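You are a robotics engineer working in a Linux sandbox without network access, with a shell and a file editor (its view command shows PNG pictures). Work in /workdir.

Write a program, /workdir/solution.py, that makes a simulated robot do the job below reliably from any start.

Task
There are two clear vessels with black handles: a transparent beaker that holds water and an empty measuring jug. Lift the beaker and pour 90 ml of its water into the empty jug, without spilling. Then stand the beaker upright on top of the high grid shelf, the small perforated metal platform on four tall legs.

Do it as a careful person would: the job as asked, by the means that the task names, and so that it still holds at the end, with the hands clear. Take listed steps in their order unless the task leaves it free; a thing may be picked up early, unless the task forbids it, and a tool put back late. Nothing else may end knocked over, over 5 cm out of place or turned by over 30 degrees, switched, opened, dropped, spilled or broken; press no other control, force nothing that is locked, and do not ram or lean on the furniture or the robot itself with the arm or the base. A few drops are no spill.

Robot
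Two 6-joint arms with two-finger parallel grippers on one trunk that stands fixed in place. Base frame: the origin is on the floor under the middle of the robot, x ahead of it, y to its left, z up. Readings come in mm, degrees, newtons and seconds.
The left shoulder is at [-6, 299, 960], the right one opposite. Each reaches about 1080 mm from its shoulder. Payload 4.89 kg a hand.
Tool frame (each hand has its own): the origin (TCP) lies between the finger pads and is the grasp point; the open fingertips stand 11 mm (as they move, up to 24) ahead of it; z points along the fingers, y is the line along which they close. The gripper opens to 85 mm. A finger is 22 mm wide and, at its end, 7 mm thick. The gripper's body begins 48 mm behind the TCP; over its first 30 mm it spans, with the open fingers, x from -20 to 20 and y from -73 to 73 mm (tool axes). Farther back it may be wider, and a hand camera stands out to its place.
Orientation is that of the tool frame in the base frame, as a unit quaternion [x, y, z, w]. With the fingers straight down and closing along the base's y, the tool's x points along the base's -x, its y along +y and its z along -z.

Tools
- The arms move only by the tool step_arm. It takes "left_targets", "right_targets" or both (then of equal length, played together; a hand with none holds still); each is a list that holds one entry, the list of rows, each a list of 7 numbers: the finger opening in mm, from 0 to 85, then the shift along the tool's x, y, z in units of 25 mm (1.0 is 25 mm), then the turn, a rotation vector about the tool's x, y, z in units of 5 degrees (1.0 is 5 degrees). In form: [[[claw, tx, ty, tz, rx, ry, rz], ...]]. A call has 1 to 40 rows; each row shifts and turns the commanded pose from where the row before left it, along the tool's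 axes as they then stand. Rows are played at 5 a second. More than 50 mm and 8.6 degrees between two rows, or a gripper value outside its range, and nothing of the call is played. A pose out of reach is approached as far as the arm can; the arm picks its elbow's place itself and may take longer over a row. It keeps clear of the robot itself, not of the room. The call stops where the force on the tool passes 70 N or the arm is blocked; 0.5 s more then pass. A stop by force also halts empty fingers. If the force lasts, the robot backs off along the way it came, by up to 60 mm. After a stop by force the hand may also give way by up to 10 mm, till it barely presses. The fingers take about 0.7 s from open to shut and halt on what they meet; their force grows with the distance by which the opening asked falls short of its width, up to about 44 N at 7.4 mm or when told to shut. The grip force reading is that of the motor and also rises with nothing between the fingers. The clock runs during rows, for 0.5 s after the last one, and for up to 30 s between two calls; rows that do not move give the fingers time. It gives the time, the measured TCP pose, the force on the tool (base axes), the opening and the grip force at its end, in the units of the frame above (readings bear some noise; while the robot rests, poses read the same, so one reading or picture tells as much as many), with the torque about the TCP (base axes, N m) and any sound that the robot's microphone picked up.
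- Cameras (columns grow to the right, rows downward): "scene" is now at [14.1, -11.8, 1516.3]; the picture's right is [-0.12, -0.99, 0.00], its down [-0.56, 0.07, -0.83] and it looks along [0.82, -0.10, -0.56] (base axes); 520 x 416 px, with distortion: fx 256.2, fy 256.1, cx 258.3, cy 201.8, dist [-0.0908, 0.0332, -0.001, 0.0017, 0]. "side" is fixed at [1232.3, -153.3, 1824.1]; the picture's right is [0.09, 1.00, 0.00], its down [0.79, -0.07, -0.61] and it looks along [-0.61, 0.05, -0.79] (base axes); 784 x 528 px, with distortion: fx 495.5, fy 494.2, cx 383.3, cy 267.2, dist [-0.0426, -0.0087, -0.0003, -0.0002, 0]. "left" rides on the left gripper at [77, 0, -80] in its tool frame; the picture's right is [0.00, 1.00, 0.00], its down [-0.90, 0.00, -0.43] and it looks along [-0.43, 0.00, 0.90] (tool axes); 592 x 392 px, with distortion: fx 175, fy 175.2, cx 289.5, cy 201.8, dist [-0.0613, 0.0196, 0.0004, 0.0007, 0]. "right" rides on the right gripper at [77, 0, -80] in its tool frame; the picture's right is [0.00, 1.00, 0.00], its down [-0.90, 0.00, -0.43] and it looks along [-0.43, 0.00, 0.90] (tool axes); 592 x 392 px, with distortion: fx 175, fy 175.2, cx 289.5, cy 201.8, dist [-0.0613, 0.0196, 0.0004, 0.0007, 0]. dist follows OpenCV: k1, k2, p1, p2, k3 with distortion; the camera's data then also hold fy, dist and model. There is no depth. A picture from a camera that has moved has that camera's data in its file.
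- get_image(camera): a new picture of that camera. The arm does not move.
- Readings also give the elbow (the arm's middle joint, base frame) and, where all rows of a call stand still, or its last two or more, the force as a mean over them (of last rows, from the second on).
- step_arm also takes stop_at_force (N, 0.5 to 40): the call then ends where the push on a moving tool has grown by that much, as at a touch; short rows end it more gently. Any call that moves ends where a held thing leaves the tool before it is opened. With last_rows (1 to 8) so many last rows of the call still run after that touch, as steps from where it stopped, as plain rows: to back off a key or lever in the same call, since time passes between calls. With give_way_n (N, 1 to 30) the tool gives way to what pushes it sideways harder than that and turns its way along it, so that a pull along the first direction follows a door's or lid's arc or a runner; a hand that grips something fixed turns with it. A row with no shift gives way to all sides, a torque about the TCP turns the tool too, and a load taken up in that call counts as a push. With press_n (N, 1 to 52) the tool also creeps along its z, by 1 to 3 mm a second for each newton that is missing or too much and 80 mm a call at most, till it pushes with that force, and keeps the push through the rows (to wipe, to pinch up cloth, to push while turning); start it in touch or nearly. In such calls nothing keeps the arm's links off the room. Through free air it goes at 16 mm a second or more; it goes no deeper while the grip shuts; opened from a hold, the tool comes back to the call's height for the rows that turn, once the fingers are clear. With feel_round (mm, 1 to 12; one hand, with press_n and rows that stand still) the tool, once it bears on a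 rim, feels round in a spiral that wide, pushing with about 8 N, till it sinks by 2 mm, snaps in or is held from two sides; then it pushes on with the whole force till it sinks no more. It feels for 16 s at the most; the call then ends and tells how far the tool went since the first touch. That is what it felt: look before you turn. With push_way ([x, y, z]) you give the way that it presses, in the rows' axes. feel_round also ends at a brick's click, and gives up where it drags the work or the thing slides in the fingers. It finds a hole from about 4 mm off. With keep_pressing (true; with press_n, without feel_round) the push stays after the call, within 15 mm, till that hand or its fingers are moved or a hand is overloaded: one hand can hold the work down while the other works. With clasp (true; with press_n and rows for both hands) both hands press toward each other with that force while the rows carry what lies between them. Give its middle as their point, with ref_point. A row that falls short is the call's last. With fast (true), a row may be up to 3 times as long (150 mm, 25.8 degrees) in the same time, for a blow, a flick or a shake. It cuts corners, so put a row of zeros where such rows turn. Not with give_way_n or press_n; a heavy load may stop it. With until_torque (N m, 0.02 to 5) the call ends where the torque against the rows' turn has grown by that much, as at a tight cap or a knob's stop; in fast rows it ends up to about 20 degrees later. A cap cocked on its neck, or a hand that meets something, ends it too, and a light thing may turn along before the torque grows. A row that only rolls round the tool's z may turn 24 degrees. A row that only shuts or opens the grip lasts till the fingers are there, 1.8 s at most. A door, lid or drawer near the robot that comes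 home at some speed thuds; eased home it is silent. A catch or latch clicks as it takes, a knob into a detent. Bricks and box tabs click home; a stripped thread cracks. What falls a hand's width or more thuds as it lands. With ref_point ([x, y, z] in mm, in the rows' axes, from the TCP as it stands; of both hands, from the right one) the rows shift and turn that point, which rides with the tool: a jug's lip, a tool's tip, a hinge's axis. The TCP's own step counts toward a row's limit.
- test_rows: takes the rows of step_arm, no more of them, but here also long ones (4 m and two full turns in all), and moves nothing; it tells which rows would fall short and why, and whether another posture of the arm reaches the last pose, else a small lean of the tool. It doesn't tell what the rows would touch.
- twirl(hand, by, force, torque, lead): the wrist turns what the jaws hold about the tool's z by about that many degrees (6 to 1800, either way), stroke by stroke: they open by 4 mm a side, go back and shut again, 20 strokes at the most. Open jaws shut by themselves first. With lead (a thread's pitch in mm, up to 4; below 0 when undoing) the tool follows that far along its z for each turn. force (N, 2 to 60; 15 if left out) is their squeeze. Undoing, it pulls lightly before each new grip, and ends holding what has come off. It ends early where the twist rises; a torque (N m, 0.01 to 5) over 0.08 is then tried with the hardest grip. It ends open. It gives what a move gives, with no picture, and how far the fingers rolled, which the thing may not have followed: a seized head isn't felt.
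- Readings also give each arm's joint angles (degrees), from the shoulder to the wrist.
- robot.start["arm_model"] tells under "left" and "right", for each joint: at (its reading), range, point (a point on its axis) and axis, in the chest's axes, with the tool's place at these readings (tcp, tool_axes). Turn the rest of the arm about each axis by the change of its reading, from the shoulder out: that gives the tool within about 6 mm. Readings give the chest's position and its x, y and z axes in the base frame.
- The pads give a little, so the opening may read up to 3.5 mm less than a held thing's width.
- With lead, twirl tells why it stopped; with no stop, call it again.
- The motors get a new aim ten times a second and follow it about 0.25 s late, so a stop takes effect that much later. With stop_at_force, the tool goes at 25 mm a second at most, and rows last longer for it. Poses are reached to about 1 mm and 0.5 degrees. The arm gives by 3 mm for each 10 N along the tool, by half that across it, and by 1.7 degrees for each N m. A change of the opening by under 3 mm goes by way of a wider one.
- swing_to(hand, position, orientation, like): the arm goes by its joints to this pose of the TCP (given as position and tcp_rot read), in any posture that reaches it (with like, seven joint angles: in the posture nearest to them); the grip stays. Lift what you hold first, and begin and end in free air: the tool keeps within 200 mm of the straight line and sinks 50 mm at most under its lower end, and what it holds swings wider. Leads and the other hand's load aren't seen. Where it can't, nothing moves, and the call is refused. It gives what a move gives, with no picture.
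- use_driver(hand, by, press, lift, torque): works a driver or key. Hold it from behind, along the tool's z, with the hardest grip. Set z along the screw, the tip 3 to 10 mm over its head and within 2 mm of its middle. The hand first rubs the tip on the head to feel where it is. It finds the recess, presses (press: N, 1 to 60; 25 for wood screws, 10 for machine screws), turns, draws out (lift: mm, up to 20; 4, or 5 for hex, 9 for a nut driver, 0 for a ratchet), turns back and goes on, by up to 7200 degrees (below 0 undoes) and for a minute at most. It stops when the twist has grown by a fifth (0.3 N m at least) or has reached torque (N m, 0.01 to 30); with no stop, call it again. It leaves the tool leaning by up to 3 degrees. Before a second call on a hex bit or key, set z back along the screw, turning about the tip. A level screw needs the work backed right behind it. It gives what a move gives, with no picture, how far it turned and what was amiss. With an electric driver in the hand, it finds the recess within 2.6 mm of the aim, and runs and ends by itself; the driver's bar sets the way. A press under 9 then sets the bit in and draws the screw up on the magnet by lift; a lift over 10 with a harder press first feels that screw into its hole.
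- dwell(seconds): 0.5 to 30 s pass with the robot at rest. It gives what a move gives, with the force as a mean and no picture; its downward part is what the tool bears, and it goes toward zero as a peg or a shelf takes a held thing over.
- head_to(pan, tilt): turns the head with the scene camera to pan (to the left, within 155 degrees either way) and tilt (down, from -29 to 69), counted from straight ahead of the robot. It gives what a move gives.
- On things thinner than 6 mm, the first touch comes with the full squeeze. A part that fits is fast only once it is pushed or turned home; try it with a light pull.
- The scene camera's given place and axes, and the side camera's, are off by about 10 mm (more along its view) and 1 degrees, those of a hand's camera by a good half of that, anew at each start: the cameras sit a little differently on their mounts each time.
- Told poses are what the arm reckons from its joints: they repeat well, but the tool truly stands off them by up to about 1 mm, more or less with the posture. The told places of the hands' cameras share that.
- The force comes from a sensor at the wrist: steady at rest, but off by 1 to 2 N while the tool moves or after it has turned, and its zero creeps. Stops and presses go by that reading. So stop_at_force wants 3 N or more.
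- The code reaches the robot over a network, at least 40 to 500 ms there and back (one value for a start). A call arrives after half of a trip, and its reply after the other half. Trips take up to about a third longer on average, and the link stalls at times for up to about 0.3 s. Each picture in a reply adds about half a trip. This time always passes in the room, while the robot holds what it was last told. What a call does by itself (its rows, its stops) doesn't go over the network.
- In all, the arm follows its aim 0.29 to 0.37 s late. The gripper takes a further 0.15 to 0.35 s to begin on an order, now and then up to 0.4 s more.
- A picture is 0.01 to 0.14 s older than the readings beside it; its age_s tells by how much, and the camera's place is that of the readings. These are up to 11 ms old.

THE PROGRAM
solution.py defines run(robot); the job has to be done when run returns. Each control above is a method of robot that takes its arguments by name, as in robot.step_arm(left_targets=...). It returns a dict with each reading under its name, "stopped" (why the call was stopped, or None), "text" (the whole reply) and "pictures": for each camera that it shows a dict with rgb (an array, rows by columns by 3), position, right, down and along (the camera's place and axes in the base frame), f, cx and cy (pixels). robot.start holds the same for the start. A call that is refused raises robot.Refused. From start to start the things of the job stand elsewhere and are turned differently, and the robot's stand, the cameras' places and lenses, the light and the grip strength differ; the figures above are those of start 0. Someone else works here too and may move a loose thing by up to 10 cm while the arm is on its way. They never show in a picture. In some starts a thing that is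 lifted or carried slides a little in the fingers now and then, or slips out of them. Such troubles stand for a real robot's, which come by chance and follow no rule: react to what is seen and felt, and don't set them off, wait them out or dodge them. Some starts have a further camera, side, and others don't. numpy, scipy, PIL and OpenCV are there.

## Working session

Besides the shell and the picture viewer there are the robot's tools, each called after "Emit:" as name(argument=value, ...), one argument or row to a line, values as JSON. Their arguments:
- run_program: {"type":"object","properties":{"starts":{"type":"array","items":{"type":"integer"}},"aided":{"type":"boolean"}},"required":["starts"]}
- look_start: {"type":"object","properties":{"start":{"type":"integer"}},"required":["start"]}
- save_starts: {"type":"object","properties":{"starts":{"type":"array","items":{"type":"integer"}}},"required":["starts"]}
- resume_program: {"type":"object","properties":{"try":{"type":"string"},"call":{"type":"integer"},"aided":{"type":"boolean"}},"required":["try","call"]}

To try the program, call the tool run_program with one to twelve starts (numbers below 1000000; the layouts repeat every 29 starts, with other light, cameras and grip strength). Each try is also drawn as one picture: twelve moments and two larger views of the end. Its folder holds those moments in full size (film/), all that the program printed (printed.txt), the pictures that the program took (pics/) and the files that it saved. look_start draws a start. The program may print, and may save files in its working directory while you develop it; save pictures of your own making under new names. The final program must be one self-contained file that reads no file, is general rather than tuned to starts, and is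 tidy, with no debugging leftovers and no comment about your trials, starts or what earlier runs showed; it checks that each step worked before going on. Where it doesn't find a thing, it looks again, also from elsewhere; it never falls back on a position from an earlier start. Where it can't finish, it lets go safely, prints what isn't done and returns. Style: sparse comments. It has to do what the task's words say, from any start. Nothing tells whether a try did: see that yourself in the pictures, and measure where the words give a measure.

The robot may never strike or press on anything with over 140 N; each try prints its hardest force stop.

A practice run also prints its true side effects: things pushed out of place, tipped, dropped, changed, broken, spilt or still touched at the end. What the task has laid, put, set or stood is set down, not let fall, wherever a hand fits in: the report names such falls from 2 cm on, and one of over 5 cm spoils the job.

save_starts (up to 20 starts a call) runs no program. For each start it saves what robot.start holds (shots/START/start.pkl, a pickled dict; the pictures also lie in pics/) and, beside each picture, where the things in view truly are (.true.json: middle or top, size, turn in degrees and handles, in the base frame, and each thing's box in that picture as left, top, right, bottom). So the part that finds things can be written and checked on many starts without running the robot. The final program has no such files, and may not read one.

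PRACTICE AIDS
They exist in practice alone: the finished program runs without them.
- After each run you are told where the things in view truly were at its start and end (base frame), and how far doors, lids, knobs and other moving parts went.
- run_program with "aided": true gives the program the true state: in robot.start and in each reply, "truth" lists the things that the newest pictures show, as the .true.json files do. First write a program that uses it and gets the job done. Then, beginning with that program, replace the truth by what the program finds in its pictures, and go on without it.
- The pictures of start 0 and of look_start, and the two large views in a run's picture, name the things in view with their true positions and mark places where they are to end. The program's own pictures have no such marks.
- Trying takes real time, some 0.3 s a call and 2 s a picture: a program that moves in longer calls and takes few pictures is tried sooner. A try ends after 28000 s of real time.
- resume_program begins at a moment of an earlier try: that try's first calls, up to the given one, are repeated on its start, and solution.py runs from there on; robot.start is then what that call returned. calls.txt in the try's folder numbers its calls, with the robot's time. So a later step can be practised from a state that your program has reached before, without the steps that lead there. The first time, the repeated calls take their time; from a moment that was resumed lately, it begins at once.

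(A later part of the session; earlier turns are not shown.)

```bash
cd /workdir && cat src/d_job.py && cat dev/tail.py && cat mk.sh
```

```text
# ---------------------------------------------------------------- the job

class Job:
    def __init__(self, robot):
        self.arms = Arms(robot)
        self.cameras = Cameras(self.arms)
        self.shelf = self.jug = self.beaker = None
        self.beaker_views = []
        self.hold = None  # the tool's pose in the beaker's frame, while it is held
        self.at_first = self.at_most = None  # the beaker's water: as seen at first, and a bound on what is left
        self.poured = 0.0
        self.pouring_done = self.standing_done = False

    # Moving

    def held(self):
        return chain(self.arms.pose(HOLDER), inverse(self.hold))

    def check_fingers(self):
        if self.hold is not None and self.arms.width(HOLDER) < 8:
            self.hold = None
            raise Dropped("the beaker slipped out of the fingers")

    def follow(self, paths):
        stopped = self.arms.follow(paths)
        self.check_fingers()
        if stopped:
            self.arms.wait(1.0)
            self.check_fingers()
            raise Trouble(stopped)
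        if any(apart(self.arms.pose(hand), path[-1])[0] > 10 for hand, path in paths.items()):
            raise Trouble("an arm fell short of its aim")

    def move(self, hand, goal, *pace):
        self.follow(self.arms.straight({hand: goal}, *pace))

    def bulk(self, hand, pose):
        """Spheres that cover an arm and its load at a tool pose, or None if it can't be there."""
        linkage = self.arms.linkage[hand]
        angles = linkage.solve(pose, self.arms.angles(hand))
        if angles is None:
            return None
        load = [vessel_balls(chain(pose, inverse(self.hold)))] if hand == HOLDER and self.hold is not None else []
        return np.vstack([linkage.balls(angles)] + load)

    def room(self, hand, pose, other=None):
        """How far an arm would be from the things of the job and from the other arm."""
        balls = self.bulk(hand, pose)
        if balls is None:
            return -np.inf
        if other is None:
            name = HANDS[1 - HANDS.index(hand)]
            other = self.arms.linkage[name].balls(self.arms.angles(name))
            if name == HOLDER and self.hold is not None:
                other = np.vstack([other, vessel_balls(self.held())])
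        standing = [vessel for vessel in (self.jug, self.beaker if self.hold is None else None) if vessel]
        posts = sum(map(vessel_posts, standing), [np.r_[self.shelf[0], 1.42 * SHELF_HALF]])
        return min(gap_to_posts(balls, posts), gap_to_balls(balls, other))

    def route(self, hand, goal):
        """The corners of a free way to a pose, or None."""
        here = self.arms.pose(hand)
        needed = min(15, self.room(hand, here) - 3, max(5, self.room(hand, goal) - 3))
        top = max(here[0][2], goal[0][2])
        for height in (None, top, top + 80):
            corners = [shifted(pose, (height - pose[0][2]) * UP) for pose in (here, goal) if height] + [goal]
            if all(self.room(hand, pose) > needed for a, b in zip([here] + corners, corners)
                   for pose in between(a, b, np.linspace(1, 0, 2 + int(apart(a, b)[0] / 50), endpoint=False))):
                return corners
        return None

    def travel(self, hand, goal):
        corners = self.route(hand, goal)
        if corners is None:
            raise Trouble(f"there is no free way for the {hand} arm")
        for corner in corners:
            self.move(hand, corner, *((22, 4) if hand == HOLDER and self.hold is not None else ()))

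    def headings(self, hand, place, offset=0):
        """Headings for a hand, beginning with the one that points away from its shoulder."""
        outward = bearing(place - self.arms.linkage[hand].points[0]) + offset
        return outward + np.array(sorted(range(-70, 71, 10), key=abs))

    # Looking

    def survey(self, shift):
        views = []
        for place, heading, pitch, roll in SURVEY:
            place = np.add(place, shift)
            self.follow(self.arms.straight({"left": camera_at(place, heading, pitch, roll),
                                            "right": camera_at(place * [1, -1, 1], -heading, pitch, -roll)}))
            views += [self.cameras.look(hand, learn=True) for hand in HANDS]
        self.cameras.calibrate()
        return views

    def look_closely(self, hand, place, heading):
        """Finds a vessel near a place from several close views; gives its pose or None, and the views."""
        views = []
        for offset in ((-240, 0, 270), (-190, 70, 210), (-190, -70, 210), (-140, 0, 230)):
            pose = camera_at(place + turn(UP, heading) @ offset, heading, CLOSE_PITCH)
            if self.route(hand, pose):
                self.travel(hand, pose)
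                views.append(self.cameras.look(hand, learn=True))
        if len(views) < 3:
            return None, views
        self.cameras.calibrate()
        for pose in find_vessels(views, place + HANDLE[2] * UP, (200, 200, 90), 0.1):
            steady = all(support([view], pose, vessel_outline) > 0.06 for view in views)
            if steady and np.linalg.norm(pose[0] - place) < 180:
                return fit(views, pose, vessel_outline, (3, 3, 3, 0, 0, 3)), views
        return None, views

    def locate(self, hand, place):
        for heading in self.headings(hand, place, -10)[[0, 5, 6]]:
            pose, views = self.look_closely(hand, place, heading)
            if pose:
                return pose, views
        return None, []

    def find_things(self):
        for shift in ((0, 0, 0), (60, 40, 40), (-20, 120, 10)):
            views = self.survey(shift)
            middle = np.array([775, 0, self.cameras.table_height()])
            self.shelf = find_shelf(views, middle + 200 * UP, (375, 700, 100))
            if self.shelf is None:
                continue
            self.travel(WATCHER, camera_at(*WATCHER_REST))
            found = []
            for guess in find_vessels(views, middle + 80 * UP, (375, 700, 110), 0.01)[:4]:
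                pose, close = self.locate(HOLDER, (guess[0] + placed(guess, HANDLE_X * X)) / 2)
                if pose and all(apart(pose, other)[0] > 80 for _, _, other, _ in found):
                    found.append((*wetness(close, pose), pose, close))
                if len(found) == 2:
                    dry, wet = sorted(found, key=lambda item: item[0])
                    self.jug = dry[2]
                    _, self.at_first, self.beaker, self.beaker_views = wet
                    self.at_most = max(self.at_first, WANTED_ML) + 90
                    return
            self.travel(HOLDER, camera_at(*SURVEY[0]))
        raise Trouble("the shelf and the two vessels were not all found")

    # Taking the beaker

    def choose_grasp(self):
        """The fingers come at the handle from the side, which keeps the beaker in their camera's view."""
        for pitch, heading in product((42, 37, 32), (63, -63)):
            grasp = backed((HANDLE, tool_axes(heading, pitch)), 5)
            pose = chain(self.beaker, grasp)
            if all(self.bulk(HOLDER, stage) is not None for stage in (backed(pose, 160), pose, shifted(pose, 50 * UP))):
                return grasp
        raise Trouble("the beaker's handle is out of reach")

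    def approach(self, grasp):
        """Goes up to the handle by sight; False if the beaker is no longer where it was."""
        views = list(self.beaker_views)
        self.travel(HOLDER, shifted(backed(chain(self.beaker, grasp), 150), 30 * UP))
        for distance in (100, 50, 0):
            views.append(self.cameras.look(HOLDER))
            pose = fit(views, self.beaker, vessel_outline, (4, 4, 4, 0, 0, 4))
            if support(views[-1:], pose, vessel_outline, "dark") < 0.15:
                return False
            self.beaker = pose
            if distance:
                self.move(HOLDER, backed(chain(pose, grasp), distance), 15)
        return not self.arms.follow(self.arms.straight({HOLDER: chain(self.beaker, grasp)}, 5), stop_at_force=6)

    def let_go(self):
        """Opens, and leaves on the level first, since the bridge of the handle is over one finger."""
        self.arms.grip(HOLDER, 28)
        self.hold = None
        pose = self.arms.pose(HOLDER)
        clear = shifted(pose, around(-35, bearing(pose[1][:, 2]), 3))
        self.move(HOLDER, clear, 6)
        self.arms.opening[HOLDER] = OPENING
        self.move(HOLDER, shifted(clear, around(-80, bearing(pose[1][:, 2]), 100)), 25)

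    def check_hold(self):
        """Measures how the beaker sits in the fingers; tells whether it has slid."""
        for _ in range(3):
            self.check_fingers()
            view = self.cameras.look(HOLDER)
            pose, clearness = find_held(view, self.held())
            if clearness > 0.06:
                moved = np.array(apart(pose, self.held()))
                if (moved > (1.5, 0.7)).any():
                    self.hold = chain(inverse(pose), view.tool)
                return (moved > (4, 2.5)).any()
            self.move(HOLDER, shifted(self.arms.pose(HOLDER), 15 * UP), 5)
        raise Trouble("the beaker can't be made out in the fingers")

    def take(self, find_first):
        for _ in range(4):
            if find_first:
                pose, self.beaker_views = self.locate(HOLDER, self.beaker[0])
                if pose is None or apart(pose, self.jug)[0] < 60:
                    raise Trouble("the beaker was not found standing")
                self.beaker = pose
            grasp = self.choose_grasp()
            if self.approach(grasp):
                self.arms.grip(HOLDER, 0)
                if abs(self.arms.width(HOLDER) - 2 * HANDLE_RADIUS) < 4:
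                    self.hold = chain(inverse(self.beaker), self.arms.pose(HOLDER))
                    return self.lift()
            self.let_go()
            find_first = True
        raise Trouble("the handle was not grasped")

    def lift(self):
        inward = bearing(self.arms.linkage[HOLDER].points[0] - self.beaker[0])
        self.move(HOLDER, shifted(self.arms.pose(HOLDER), around(4, inward, 60)), 8)
        self.check_hold()
        self.move(HOLDER, shifted(self.arms.pose(HOLDER), around(25, inward, 45)), 10)
        self.move(HOLDER, chain(shifted(self.beaker, around(70, inward, 150)), self.hold), 12, 2.5)
        self.check_hold()

    # Pouring

    def pouring_tool(self, heading, tilt):
        return chain(pouring_pose(self.jug, heading, tilt), self.hold)

    def waiting_tool(self, heading):
        return shifted(self.pouring_tool(heading, 0), around(-90, heading, 50))

    def watching_tool(self, heading):
        return camera_at(self.jug[0] + around(-195, heading, 150), heading, CLOSE_PITCH)

    def pouring_plans(self):
        """Headings for the spout and for the watching camera that both arms can manage together."""
        grasp_heading = bearing(self.hold[1][:, 2])
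        for heading in self.headings(HOLDER, self.jug[0], -0.5 * grasp_heading) - grasp_heading:
            poses = [self.waiting_tool(heading)] + [self.pouring_tool(heading, tilt) for tilt in (0, 40, 72)]
            sweep = [self.bulk(HOLDER, pose) for pose in poses]
            if all(balls is not None for balls in sweep):
                for facing in self.headings(WATCHER, self.jug[0], 10):
                    handle_aside = abs(wrap(facing - bearing(self.jug[1][:, 0]))) > 30
                    if handle_aside and self.room(WATCHER, self.watching_tool(facing), np.vstack(sweep)) > 18:
                        yield heading, facing

    def set_up(self, attempt):
        """Finds the jug afresh and brings the beaker and the watching camera to it."""
        plans = list(islice(self.pouring_plans(), 1 + attempt))
        if not plans:
            raise Trouble("the jug is out of reach")
        heading, facing = plans[-1]
        self.travel(HOLDER, self.waiting_tool(heading))
        self.check_hold()
        pose, views = self.look_closely(WATCHER, self.jug[0], facing)
        if pose is None:
            return None
        moved, self.jug = apart(pose, self.jug)[0], pose
        if moved > 25:
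            return None
        self.travel(WATCHER, self.watching_tool(facing))
        views.append(self.cameras.look(WATCHER))
        self.jug = fit(views, pose, vessel_outline, (2, 2, 2, 0, 0, 2), blurs=(0.7, 0.7))
        clearness = support(views[-1:], self.jug, vessel_outline)
        return (heading, clearness) if clearness > 0.06 else None

    def tilt_to(self, heading, tilt, rate):
        """Tilts about the lip; what a slide has put out of place is mended on the way."""
        now = tilt_of(self.held())
        off = chain(inverse(self.pouring_tool(heading, now)), self.arms.pose(HOLDER))
        home = np.zeros(3), np.eye(3)
        shares = eased(3 + int(max(abs(tilt - now) / rate, *np.divide(apart(off, home), (8, 2)))))
        self.follow({HOLDER: [chain(self.pouring_tool(heading, now + share * (tilt - now)), rest)
                              for share, rest in zip(shares, between(off, home, shares))]})

    def dose(self, heading, amount):
        """Tilts till that much runs out, and back; gives how much it should have been."""
        aim = tilt_keeping(self.at_most - amount)
        self.tilt_to(heading, aim, 1.8)
        self.arms.wait(3.0)
        kept = min(self.at_most, volume_kept(tilt_of(self.held())))
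        self.tilt_to(heading, aim - 8, 3)
        self.arms.wait(1.0)
        return kept

    def pour_doses(self, heading, clearness):
        """False if the jug was moved before it had its fill."""
        self.tilt_to(heading, 0, 3)
        kept = None
        for _ in range(40):
            slid = self.check_hold()
            view = self.cameras.look(WATCHER)
            in_place = support([view], self.jug, vessel_outline) > 0.5 * clearness
            self.reckon(waterline(view, self.jug) * in_place, kept, slid)
            kept, missing = None, WANTED_ML - self.poured
            tilt, ready = tilt_of(self.held()), tilt_keeping(self.at_most) - 8
            if not in_place or missing < 2.5 or self.at_most < 3:
                return in_place
            if slid:
                self.tilt_to(heading, min(tilt, ready), 3)
            elif tilt < ready - 6:
                self.tilt_to(heading, min(tilt + 25, ready), 3)
            else:
                kept = self.dose(heading, min(45, missing if missing < 18 else missing - 12))
        raise Trouble("the pouring did not come to an end")

    def reckon(self, line, kept, slid):
        """Updates both volumes from the jug's waterline and from what the last tilt should have kept."""
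        line = line * (LEVELS < level_of(self.poured + 110))
        before = self.poured
        if line.max() > 0.33:
            self.poured = volume_at(LEVELS[line.argmax()])
        elif kept is not None:
            self.poured += max(0, (self.at_most if before else self.at_first) - kept)
        if kept is not None:
            self.at_most = self.at_most - (self.poured - before) if slid else kept

    def pour(self):
        for attempt in range(6):
            setting = self.set_up(attempt // 2)
            if setting:
                self.pouring_done = self.pour_doses(*setting)
                self.tilt_to(setting[0], 0, 3)
                self.move(HOLDER, self.waiting_tool(setting[0]), 15)
            self.travel(WATCHER, camera_at(*WATCHER_REST))
            if self.pouring_done:
                return
        raise Trouble("the jug was not found again")

    # Setting down

    def check_shelf(self):
        for spread in (60, 120):
            views = []
            for offset in ((-150, spread, 260), (-90, 0, 230), (-150, -spread, 260)):
                self.travel(WATCHER, camera_at(self.shelf[0] + offset, 0, 45))
                views.append(self.cameras.look(WATCHER))
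            shelf = find_shelf(views, self.shelf[0], (200, 200, 40))
            if shelf:
                self.shelf = shelf
                return self.travel(WATCHER, camera_at(*WATCHER_REST))
        raise Trouble("the shelf was not found again")

    def set_down(self, spot):
        """Lowers the beaker upright till it bears on a spot, and lets go."""
        self.check_hold()
        self.travel(HOLDER, chain(shifted(spot, 55 * UP), self.hold))
        for _ in range(5):
            self.check_hold()
            self.move(HOLDER, chain(shifted(spot, 30 * UP), self.hold), 8, 2)
            if self.check_hold():
                continue
            down = between(self.arms.pose(HOLDER), chain(shifted(spot, -8 * UP), self.hold), np.linspace(0, 1, 30) ** 0.7)
            touched = self.arms.follow({HOLDER: down[1:]}, stop_at_force=4)
            self.check_hold()
            if touched and abs(self.held()[0][2] - spot[0][2]) < 7 and lean_of(self.held()) < 6:
                self.beaker = self.held()
                return self.let_go()
            self.move(HOLDER, shifted(self.arms.pose(HOLDER), 25 * UP), 6)
        raise Trouble("the beaker could not be set down squarely")

    def stand_on_shelf(self):
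        self.check_shelf()
        for heading in self.headings(HOLDER, self.shelf[0], -10) - bearing(self.hold[1][:, 2]):
            spot = self.shelf[0], turn(UP, heading)
            if all(self.bulk(HOLDER, chain(shifted(spot, rise * UP), self.hold)) is not None for rise in (0, 60)):
                break
        else:
            raise Trouble("the shelf is out of reach")
        self.set_down(spot)
        pose, _ = self.locate(HOLDER, self.shelf[0])
        if pose is None or (np.abs(placed(inverse(self.shelf), pose[0])) > (40, 40, 10)).any():
            raise Trouble("the beaker was not seen standing on the shelf")
        self.standing_done = True

    def work(self):
        self.find_things()
        for attempt in range(3):
            try:
                self.take(find_first=attempt > 0)
                if not self.pouring_done:
                    self.pour()
                return self.stand_on_shelf()
            except Dropped as trouble:
                print(trouble)
                self.let_go()
        raise Trouble("the beaker kept slipping")

    def put_back(self):
        """Rights the beaker and stands it where it was taken from."""
        position, axes = self.held()
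        upright = position + 20 * UP, turn(UP, bearing(axes[:, 1]) - 90)
        self.move(HOLDER, chain(upright, self.hold), 10, 3)
        self.travel(WATCHER, camera_at(*WATCHER_REST))
        self.set_down(self.beaker)


def run(robot):
    job = Job(robot)
    for step in (job.work, job.put_back):
        try:
            step()
        except (Trouble, robot.Refused) as trouble:
            print("Stopped:", trouble)
        if job.hold is None:
            break
    print(f"The jug holds about {job.poured:.0f} ml.")
    if abs(job.poured - WANTED_ML) > 8:
        print(f"Not done: pouring {WANTED_ML:.0f} ml into the jug.")
    if not job.standing_done:
        print("Not done: standing the beaker on the shelf.")


# ---- development logging
import pickle, sys, traceback, time
np.set_printoptions(precision=1, suppress=True, linewidth=200)
_run = run
def _f(x):
    if isinstance(x, tuple) and len(x) == 2 and getattr(x[1], 'shape', 0) == (3, 3):
        return f"<{x[0]} yaw {bearing(x[1][:, 0]):.1f} lean {lean_of(x):.1f}>"
    if isinstance(x, (tuple, list)): return '[' + ', '.join(map(_f, x)) + ']' if not (x and isinstance(x[0], View)) else f'{len(x)}v'
    if isinstance(x, (float, np.floating)): return f'{x:.2f}'
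    if isinstance(x, np.ndarray) and x.size > 20: return f'peak {x.max():.2f} {volume_at(LEVELS[x.argmax()]):.1f}ml'
    if isinstance(x, (View, Job, Cameras)) or callable(x): return ''
    return str(x)
def run(robot):
    log, T, S = [], {}, {}
    look = Cameras.look
    class Spy:
        Refused = robot.Refused
        def __getattr__(s, k): return getattr(robot, k)
        def get_image(s, camera):
            r = robot.get_image(camera=camera)
            for t in r.get('truth', []): T[t['name']] = t
            r['truth'] = list(T.values()); job = S['job']
            st = {k: v for k, v in job.arms.reading.items() if k != 'pictures'}
            st['job'] = {k: v for k, v in job.__dict__.items() if k in ('shelf', 'jug', 'beaker', 'hold', 'poured')}
            st['learn'] = sys._getframe(1).f_locals['learn']
            log.append((f'{len(log)}_' + sys._getframe(2).f_code.co_name, camera, r, st))
            return r
    def trace(owner, name, when=lambda: True):
        f = owner[name] if isinstance(owner, dict) else getattr(owner, name)
        def g(*a, **k):
            if name == '__init__': S['job'] = a[0]
            r = f(*a, **k); job = S['job']
            if name == 'support' and sys._getframe(1).f_code.co_name not in ('approach', 'pour_doses', 'set_up'): return r
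            extra = ''
            if name in ('find_held', 'look_closely') and r[0]:
                for t in T.values():
                    if t['name'] in ('transparent beaker', 'cloudy measuring jug'):
                        e = placed(r[0], [-12, 0, 55]) - t['centre']
                        if np.linalg.norm(e) < 80: extra = f" ERR {e} yaw {t['yaw']} tilt {t['tilt']}"
            if name == 'find_held': a = (); extra += f' inhand {placed(inverse(job.arms.pose(HOLDER)), placed(r[0], HANDLE))} moved {_f(apart(r[0], job.held()))} w {job.arms.width(HOLDER)}'
            if name == 'reckon': extra = f' poured {job.poured:.1f} at_most {job.at_most:.1f}'
            if name == 'calibrate': extra = str(job.cameras.mounts.ravel())
            if name == 'support': a = (sys._getframe(1).f_code.co_name,)
            if name == 'follow':
                e = [apart(job.arms.pose(h), p[-1]) for h, p in a[1].items()]
                if not r and np.max(e) < 2.5: return r
                a = (e, job.arms.reading['left_wrist_force']); r = r and r[:60]
            print(f"{job.arms.reading['t']:.0f}s #{len(log)} {name}{_f(a)} -> {_f(r)}{extra}")
            return r
        owner.__setitem__(name, g) if isinstance(owner, dict) else setattr(owner, name, g)
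    for n in ('__init__', 'look_closely', 'approach', 'set_up', 'reckon', 'let_go'): trace(Job, n)
    for n in ('find_vessels', 'find_shelf', 'find_held', 'wetness', 'support'): trace(globals(), n)
    trace(Cameras, 'calibrate'); trace(Arms, 'follow')
    try: _run(Spy())
    except Exception: print(traceback.format_exc())
    finally:
        pickle.dump(log, open('log.pkl', 'wb')); job = S['job']
        print('\t' * 1950); print(job.poured, job.pouring_done, job.standing_done)
cd /workdir; cat src/a_head.py src/b_vision.py src/c_arm.py src/d_job.py $1 > solution.py; python3 -c "import solution"
```

```bash
cd /workdir && cat src/b_vision.py
```

```text
# ---------------------------------------------------------------- pictures

class View:
    """One picture of a hand's camera."""

    def __init__(self, picture, hand, tool, width):
        self.rgb = np.ascontiguousarray(picture["rgb"], np.uint8)
        self.hand, self.tool, self.width = hand, tool, width
        axes = Rotation.from_matrix(np.column_stack([picture["right"], picture["down"], picture["along"]]))
        self.told = self.pose = np.array(picture["position"], float), axes.as_matrix()
        self.focal = np.float32([picture["f"], picture.get("fy", picture["f"])])
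        self.centre = np.float32([picture["cx"], picture["cy"]])
        self.distortion = np.float32(picture.get("dist", np.zeros(5)))
        self.maps = {}

    def remount(self, mount):
        self.pose = chain(self.told, (mount[:3], rotation(mount[3:])))

    def bend(self, x, y):
        k1, k2, p1, p2, k3 = self.distortion
        r = np.minimum(x * x + y * y, 5)
        gain = 1 + r * (k1 + r * (k2 + r * k3)) + 2 * p1 * y + 2 * p2 * x
        return np.stack([x * gain + p2 * r, y * gain + p1 * r], -1)

    def project(self, points):
        local = np.float32((points - self.pose[0]) @ self.pose[1])
        depth = np.maximum(local[..., 2], 1e-3)
        return self.bend(local[..., 0] / depth, local[..., 1] / depth) * self.focal + self.centre

    def rays(self, pixels):
        """Directions in the camera's own axes."""
        bent = (pixels - self.centre) / self.focal
        flat = bent.copy()
        for _ in range(25):
            flat += 0.7 * (bent - self.bend(*flat.T))
        return unit(np.c_[flat, np.ones(len(flat))])

    def shows(self, points):
        """Whether points are in the picture and not behind the gripper."""
        pixels = self.project(points)
        inside = ((pixels > 4) & (pixels < np.array(self.rgb.shape[1::-1]) - 5)).all(-1)
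        eye, rays = placed(inverse(self.tool), self.pose[0]), (points - self.pose[0]) @ self.tool[1]
        crossing = eye + rays * (eye[0] - 11) / np.maximum(-rays[..., :1], 1e-3)
        aside = np.abs(crossing[..., 1]) - self.width / 2
        behind = 25 - 13 * (self.width / 85) ** 2 - crossing[..., 2]
        bulk = np.where(behind > 40, 15 + 0.55 * behind, 13)
        return inside & ~((behind > 0) & (aside > -self.width / 8) & (aside < bulk) | (crossing[..., 2] < -47))

    @cached_property
    def features(self):
        grey = cv2.cvtColor(self.rgb, cv2.COLOR_RGB2GRAY)
        sift = cv2.SIFT_create(2500, contrastThreshold=0.02, enable_precise_upscale=True)
        keys, descriptors = sift.detectAndCompute(grey, None)
        return np.array([key.pt for key in keys]), np.sqrt(descriptors / descriptors.sum(1, keepdims=True))

    @cached_property
    def evidence(self):
        """Maps from 0 to 1: black things, slim black things, thin dark lines, red print, grey against wood."""
        rgb = cv2.GaussianBlur(np.float32(self.rgb), (0, 0), 0.5)
        red, green, blue = np.log(rgb + 25).transpose(2, 0, 1)
        dark = np.clip(1 - rgb.max(2) / (0.75 * np.percentile(rgb.max(2), 70)), 0, 1)
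        small, large = (cv2.getStructuringElement(cv2.MORPH_ELLIPSE, (size, size)) for size in (7, 21))
        return {"dark": dark,
                "slim": cv2.morphologyEx(dark, cv2.MORPH_TOPHAT, large),
                "line": np.tanh(cv2.morphologyEx(red + green, cv2.MORPH_BLACKHAT, small) / 0.5),
                "red": np.tanh(cv2.morphologyEx(red - green, cv2.MORPH_TOPHAT, small) / 0.15),
                "grey": np.clip((blue - red - np.percentile(blue - red, 30)) / 0.4, 0, 1)}

    def read(self, kind, blur, points):
        if (kind, blur) not in self.maps:
            self.maps[kind, blur] = cv2.GaussianBlur(np.float32(self.evidence[kind]), (0, 0), blur)
        return self.sample(self.maps[kind, blur], points)

    def sample(self, image, points):
        return cv2.remap(image, self.project(points), None, cv2.INTER_LINEAR, borderMode=cv2.BORDER_REPLICATE)


def matched_rays(a, b):
    (pixels_a, marks_a), (pixels_b, marks_b) = a.features, b.features
    likeness = marks_a @ marks_b.T
    i, j = np.arange(len(marks_a)), likeness.argmax(1)
    second, best = np.partition(likeness, -2, axis=1)[:, -2:].T
    good = ((likeness.argmax(0)[j] == i) & (1 - best < 0.6 * (1 - second))
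            & (np.linalg.norm(pixels_a - pixels_b[j], axis=1) > 3))
    return a.rays(pixels_a[good]), b.rays(pixels_b[j[good]])


class Cameras:
    """Takes pictures, and finds how each camera really sits on its hand from what they have in common."""

    def __init__(self, arms):
        self.arms = arms
        self.mounts = np.zeros((2, 6))
        self.views, self.pairs = [], []

    def look(self, hand, learn=False):
        picture = self.arms.robot.get_image(camera=hand)["pictures"][hand]
        view = View(picture, hand, self.arms.pose(hand), self.arms.width(hand))
        view.remount(self.mounts[HANDS.index(hand)])
        if learn:
            self.pairs += [(view, old, *matched_rays(view, old)) for old in self.views
                           if view.pose[1][:, 2] @ old.pose[1][:, 2] > 0.4 and 20 < apart(view.pose, old.pose)[0] < 500]
            self.views.append(view)
        return view

    def misses(self, mounts):
        """By how many pixels matched rays miss each other."""
        for view in self.views:
            view.remount(mounts[HANDS.index(view.hand)])
        misses = []
        for a, b, rays_a, rays_b in self.pairs:
            rays_a, rays_b, base = rays_a @ a.pose[1].T, rays_b @ b.pose[1].T, unit(b.pose[0] - a.pose[0])
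            normal_a, normal_b = np.cross(base, rays_a), np.cross(base, rays_b)
            misses.append(a.focal[0] * (normal_a * rays_b).sum(1) / np.sqrt((normal_a ** 2 + normal_b ** 2).sum(1)))
        return np.concatenate(misses)

    def calibrate(self):
        stiffness = np.tile([0.03, 0.03, 0.02, 0.3, 0.3, 0.3], 2) ** 2
        for scale in (4, 3, 2, 1, 0.7, 0.5, 0.5, 0.5):
            misses = self.misses(self.mounts)
            jac = np.array([self.misses(self.mounts + 1e-3 * e) - misses for e in np.eye(12).reshape(12, 2, 6)]) / 1e-3
            weighted = jac / (1 + (misses / scale) ** 2) ** 2
            pull = weighted @ misses + stiffness * self.mounts.ravel()
            self.mounts -= np.linalg.solve(weighted @ jac.T + np.diag(stiffness), pull).reshape(2, 6)
        self.misses(self.mounts)

    def table_height(self):
        heights = []
        for a, b, rays_a, rays_b in self.pairs:
            rays_a, rays_b, base = rays_a @ a.pose[1].T, rays_b @ b.pose[1].T, b.pose[0] - a.pose[0]
            normal = np.cross(rays_a, rays_b)
            reach = (np.cross(base, rays_b) * normal).sum(1) / (normal ** 2).sum(1)
            good = (np.abs(unit(normal) @ base) < 1.5) & (reach > 150) & (reach < 700)
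            heights += list((a.pose[0][2] + reach * rays_a[:, 2])[good])
        return np.percentile([height for height in heights if height > 600], 25)


# ---------------------------------------------------------------- fitting shapes to pictures
# An outline is a list of strokes (map, is it an edge, points, outward normals, weights) in the thing's own frame.

def stroke(kind, corners, eye, weight=1.0, edge=False):
    points, along = (corners[1:] + corners[:-1]) / 2, np.diff(corners, axis=0)
    across = np.cross(along, unit(eye - points))
    return kind, edge, points, unit(across), weight * np.linalg.norm(across, axis=1)


def on_wall(degrees, z):
    ends = np.transpose(np.broadcast_arrays(degrees, z))
    degrees, z = np.linspace(*ends, 2 + int(np.linalg.norm(ends[1] - ends[0]) / 6)).T
    return around(outer_radius(z), degrees, z)


def rim_outline(eye, gap=0):
    from_above = np.clip(4 * unit(eye - RIM_Z * UP)[2] - 0.6, 0, 1)
    return [stroke("line", around(RIM_RADIUS, np.linspace(gap, 360 - gap, 31), RIM_Z), eye, from_above)]


def vessel_outline(eye):
    facing = bearing(eye - HANDLE_X * X)
    heights = np.linspace(HANDLE_LOW, HANDLE_HIGH, 13)
    low = facing + np.linspace(-90, 90 if eye[2] > HANDLE_LOW else -270, 6)
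    high = facing + np.linspace(90, 270 if eye[2] > HANDLE_HIGH else -90, 6)
    parts = (low[:-1], HANDLE_LOW), (facing + 90, heights), (high[1:-1], HANDLE_HIGH), (facing - 90, heights[::-1])
    handle = HANDLE_X * X + np.vstack([around(HANDLE_RADIUS, *part) for part in parts])
    scales = [stroke("red", on_wall(*mark), eye, 2.0) for mark in PRINT]
    scales = "red", False, *(np.concatenate(part) for part in list(zip(*scales))[2:])
    return [stroke("dark", handle, eye, edge=True), scales] + rim_outline(eye, 30)


def shelf_outline(eye):
    corners = around(SHELF_HALF * np.sqrt(2), 45 + 90 * np.arange(5), 0)
    border = np.vstack([*np.linspace(corners[:-1], corners[1:], 12, endpoint=False, axis=1), corners[0]])
    return [stroke("grey", border, eye, float(unit(eye)[2] > 0.2), edge=True)]


class Probes:
    """Where to read the maps of some views, in a thing's own frame, to test poses near a given one."""

    def __init__(self, views, pose, outline, blur=0.7):
        self.blur, self.tests = blur, []
        for view in views:
            eye = placed(inverse(pose), view.pose[0])
            for kind, edge, points, normals, weights in outline(eye):
                pixel = np.linalg.norm(points - eye, axis=1) / view.focal[0]
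                step = normals * pixel[:, None] * (1.2 * blur + 0.6)
                used = view.shows(placed(pose, points)) & (weights > 0)
                offsets, signs = ((-1, 1), (1, -1)) if edge else ((0, -1.8, 1.8), (1, -0.5, -0.5))
                if used.any():
                    self.tests.append((view, kind, np.vstack([(points + k * step)[used] for k in offsets]),
                                       np.outer(signs, (weights / np.maximum(pixel, 1.0))[used]).ravel()))

    def merit(self, positions, axes, only=None):
        return sum((view.read(kind, self.blur, points @ np.swapaxes(axes, -1, -2) + positions[:, None]) @ weights
                    for view, kind, points, weights in self.tests if only in (None, kind)), np.zeros(len(positions)))


def support(views, pose, outline, kind=None):
    """How well the views bear out a pose, in one map or in all: about 0 where the thing is not."""
    probes = Probes(views, pose, outline)
    most = sum(weights[weights > 0].sum() for _, tested, _, weights in probes.tests if kind in (None, tested))
    return probes.merit(pose[0][None], pose[1], kind)[0] / (most + 30)


def fit(views, pose, outline, spread, pivot=(0, 0, 0), blurs=(2.5, 1.3, 0.7), size=50, seed=0):
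    """The pose that the views bear out best, by differential evolution from blurred to sharp.

    spread bounds three shifts and three turns about the pivot, in the thing's own axes.
    """
    random = np.random.default_rng(seed)
    spread, pivot = np.asarray(spread, float), np.asarray(pivot, float)

    def poses(genes):
        axes = rotation(genes[:, 3:] * spread[3:])
        return placed(pose, pivot + genes[:, :3] * spread[:3] - axes @ pivot), pose[1] @ axes

    best, crowd = pose, np.vstack([np.zeros(6), random.uniform(-1, 1, (size, 6))])
    for blur in blurs:
        probes = Probes(views, best, outline, blur)
        crowd[1::2] = np.clip(crowd[1::2] + random.normal(0, blur, crowd[1::2].shape) / (spread + 1), -1, 1)
        merit = probes.merit(*poses(crowd))
        for _ in range(16):
            leaders = crowd[random.choice(np.argsort(-merit)[:size // 6], len(crowd))]
            steps = leaders - crowd + random.permutation(crowd) - random.permutation(crowd)
            trials = np.clip(crowd + random.uniform(0.4, 0.9, (len(crowd), 1)) * steps, -1, 1)
            rated = probes.merit(*poses(trials))
            crowd[rated > merit] = trials[rated > merit]
            merit = np.maximum(merit, rated)
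        best = tuple(part[merit.argmax()] for part in poses(crowd))
    return best


# ---------------------------------------------------------------- finding things

def likely_places(views, kind, middle, reach, shape_filter, count):
    """The points of a box at which a map, averaged over the views, looks most like a shape."""
    cells = middle + np.stack(np.meshgrid(*(np.arange(-r, r, step) for r, step in zip(reach, (7, 7, 12)))), -1)
    flat = cells.reshape(len(cells), -1, 3)
    total, seen = np.zeros((2, *flat.shape[:2]))
    for view in views:
        shown = view.shows(flat)
        total += shown * view.read(kind, 1.3, flat)
        seen += shown
    score = shape_filter((total / (seen + 2)).reshape(cells.shape[:3]))
    peaks = score == ndimage.maximum_filter(score, (7, 7, 5))
    return cells[peaks][np.argsort(-score[peaks])[:count]]


def find_vessels(views, middle, reach, least_rim):
    """Upright vessels, the clearest first: a slim black handle with a rim beside it."""
    def rod(volume):
        return ndimage.uniform_filter(volume, (1, 1, 7)) - ndimage.uniform_filter(volume, (7, 7, 7))

    found = []
    yaws, rises = (grid.ravel() for grid in np.meshgrid(np.arange(0, 360, 2), np.arange(-21, 22, 3)))
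    for place in likely_places(views, "slim", middle, reach, rod, 6):
        foot = place - HANDLE[2] * UP
        feet = foot + around(-HANDLE_X, yaws, rises)
        rims = Probes(views, (foot, np.eye(3)), rim_outline, 1.3).merit(feet, np.eye(3))
        for _ in range(3):
            best = rims.argmax()
            rims[np.abs(wrap(yaws - yaws[best])) < 12] = -np.inf
            pose = fit(views, (feet[best], turn(UP, yaws[best])), vessel_outline, (8, 8, 8, 0, 0, 8), size=24)
            handle, rim = (support(views, pose, vessel_outline, kind) for kind in ("dark", "line"))
            if handle < 0.18:
                break
            if rim > least_rim:
                found.append((handle * rim, pose))
    poses = []
    for _, pose in sorted(found, key=lambda item: -item[0]):
        if all(np.linalg.norm(placed(pose, HANDLE) - placed(other, HANDLE)) > 50 for other in poses):
            poses.append(pose)
    return poses


def find_shelf(views, middle, reach):
    """The middle of the top of a small metal square, or None."""
    def plate(volume):
        return ndimage.uniform_filter(volume, (19, 19, 1)) - ndimage.uniform_filter(volume, (29, 29, 1))

    poses = [fit(views, (place, turn(UP, yaw)), shelf_outline, (30, 30, 30, 0, 0, 25), blurs=(5, 2.5, 0.7))
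             for place in likely_places(views, "grey", middle, reach, plate, 3) for yaw in (0, 45)]
    poses = [pose for pose in poses if support(views, pose, shelf_outline) > 0.27]
    return max(poses, key=lambda pose: Probes(views, pose, shelf_outline).merit(pose[0][None], pose[1])[0], default=None)


def find_held(view, expected):
    """The pose of the beaker in the fingers, which may have slid from where it is expected."""
    def clearness(pose):
        return support([view], pose, vessel_outline, "red")

    near = fit([view], expected, vessel_outline, [3] * 6, HANDLE)
    slid = [fit([view], shifted(expected, -drop * UP), vessel_outline, scale * np.array([14, 14, 22, 22, 22, 28]),
                HANDLE, (6, 4, 2.5, 1.3, 0.7), 140, seed)
            for seed, (drop, scale) in enumerate(((8, 0.4), (20, 0.4), (12, 1), (12, 1)))]
    best = max(slid, key=clearness)
    best = best if clearness(best) > 1.15 * clearness(near) else near
    best = fit([view], best, vessel_outline, [1.5] * 6, HANDLE, (0.7, 0.7), 80)
    return best, clearness(best)


def waterline(view, pose):
    """For each of LEVELS, how clearly the near and the far edge of a water surface show in an upright vessel."""
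    facing = bearing(placed(inverse(pose), view.pose[0]))
    heights = LEVELS[:, None] + MENISCUS
    light = np.log(np.float32(view.rgb[..., 0]) + 10)
    edges = []
    for arc, sign in ((np.arange(-50, 51, 2), -1), (np.arange(120, 241, 2), 1)):
        points = placed(pose, around(inner_radius(heights), facing + arc, heights))
        slope = ndimage.gaussian_filter1d(view.sample(light, points), 4, axis=0, order=1) / (LEVELS[1] - LEVELS[0])
        edges.append((np.tanh(sign * slope / 0.06) * view.shows(points)).mean(1))
    return np.mean(edges, axis=0)


def wetness(views, pose):
    """How much a standing vessel looks as if it held water, and about how much it would be."""
    line = np.mean([waterline(view, pose) for view in views], axis=0)
    inside = placed(pose, around(25, np.arange(0, 360, 30), np.array([[8], [16]])))
    grey = np.concatenate([view.read("grey", 0.7, inside)[view.shows(inside)] for view in views])
    return line.max() + 0.3 * grey.mean(), volume_at(LEVELS[line.argmax()])
```

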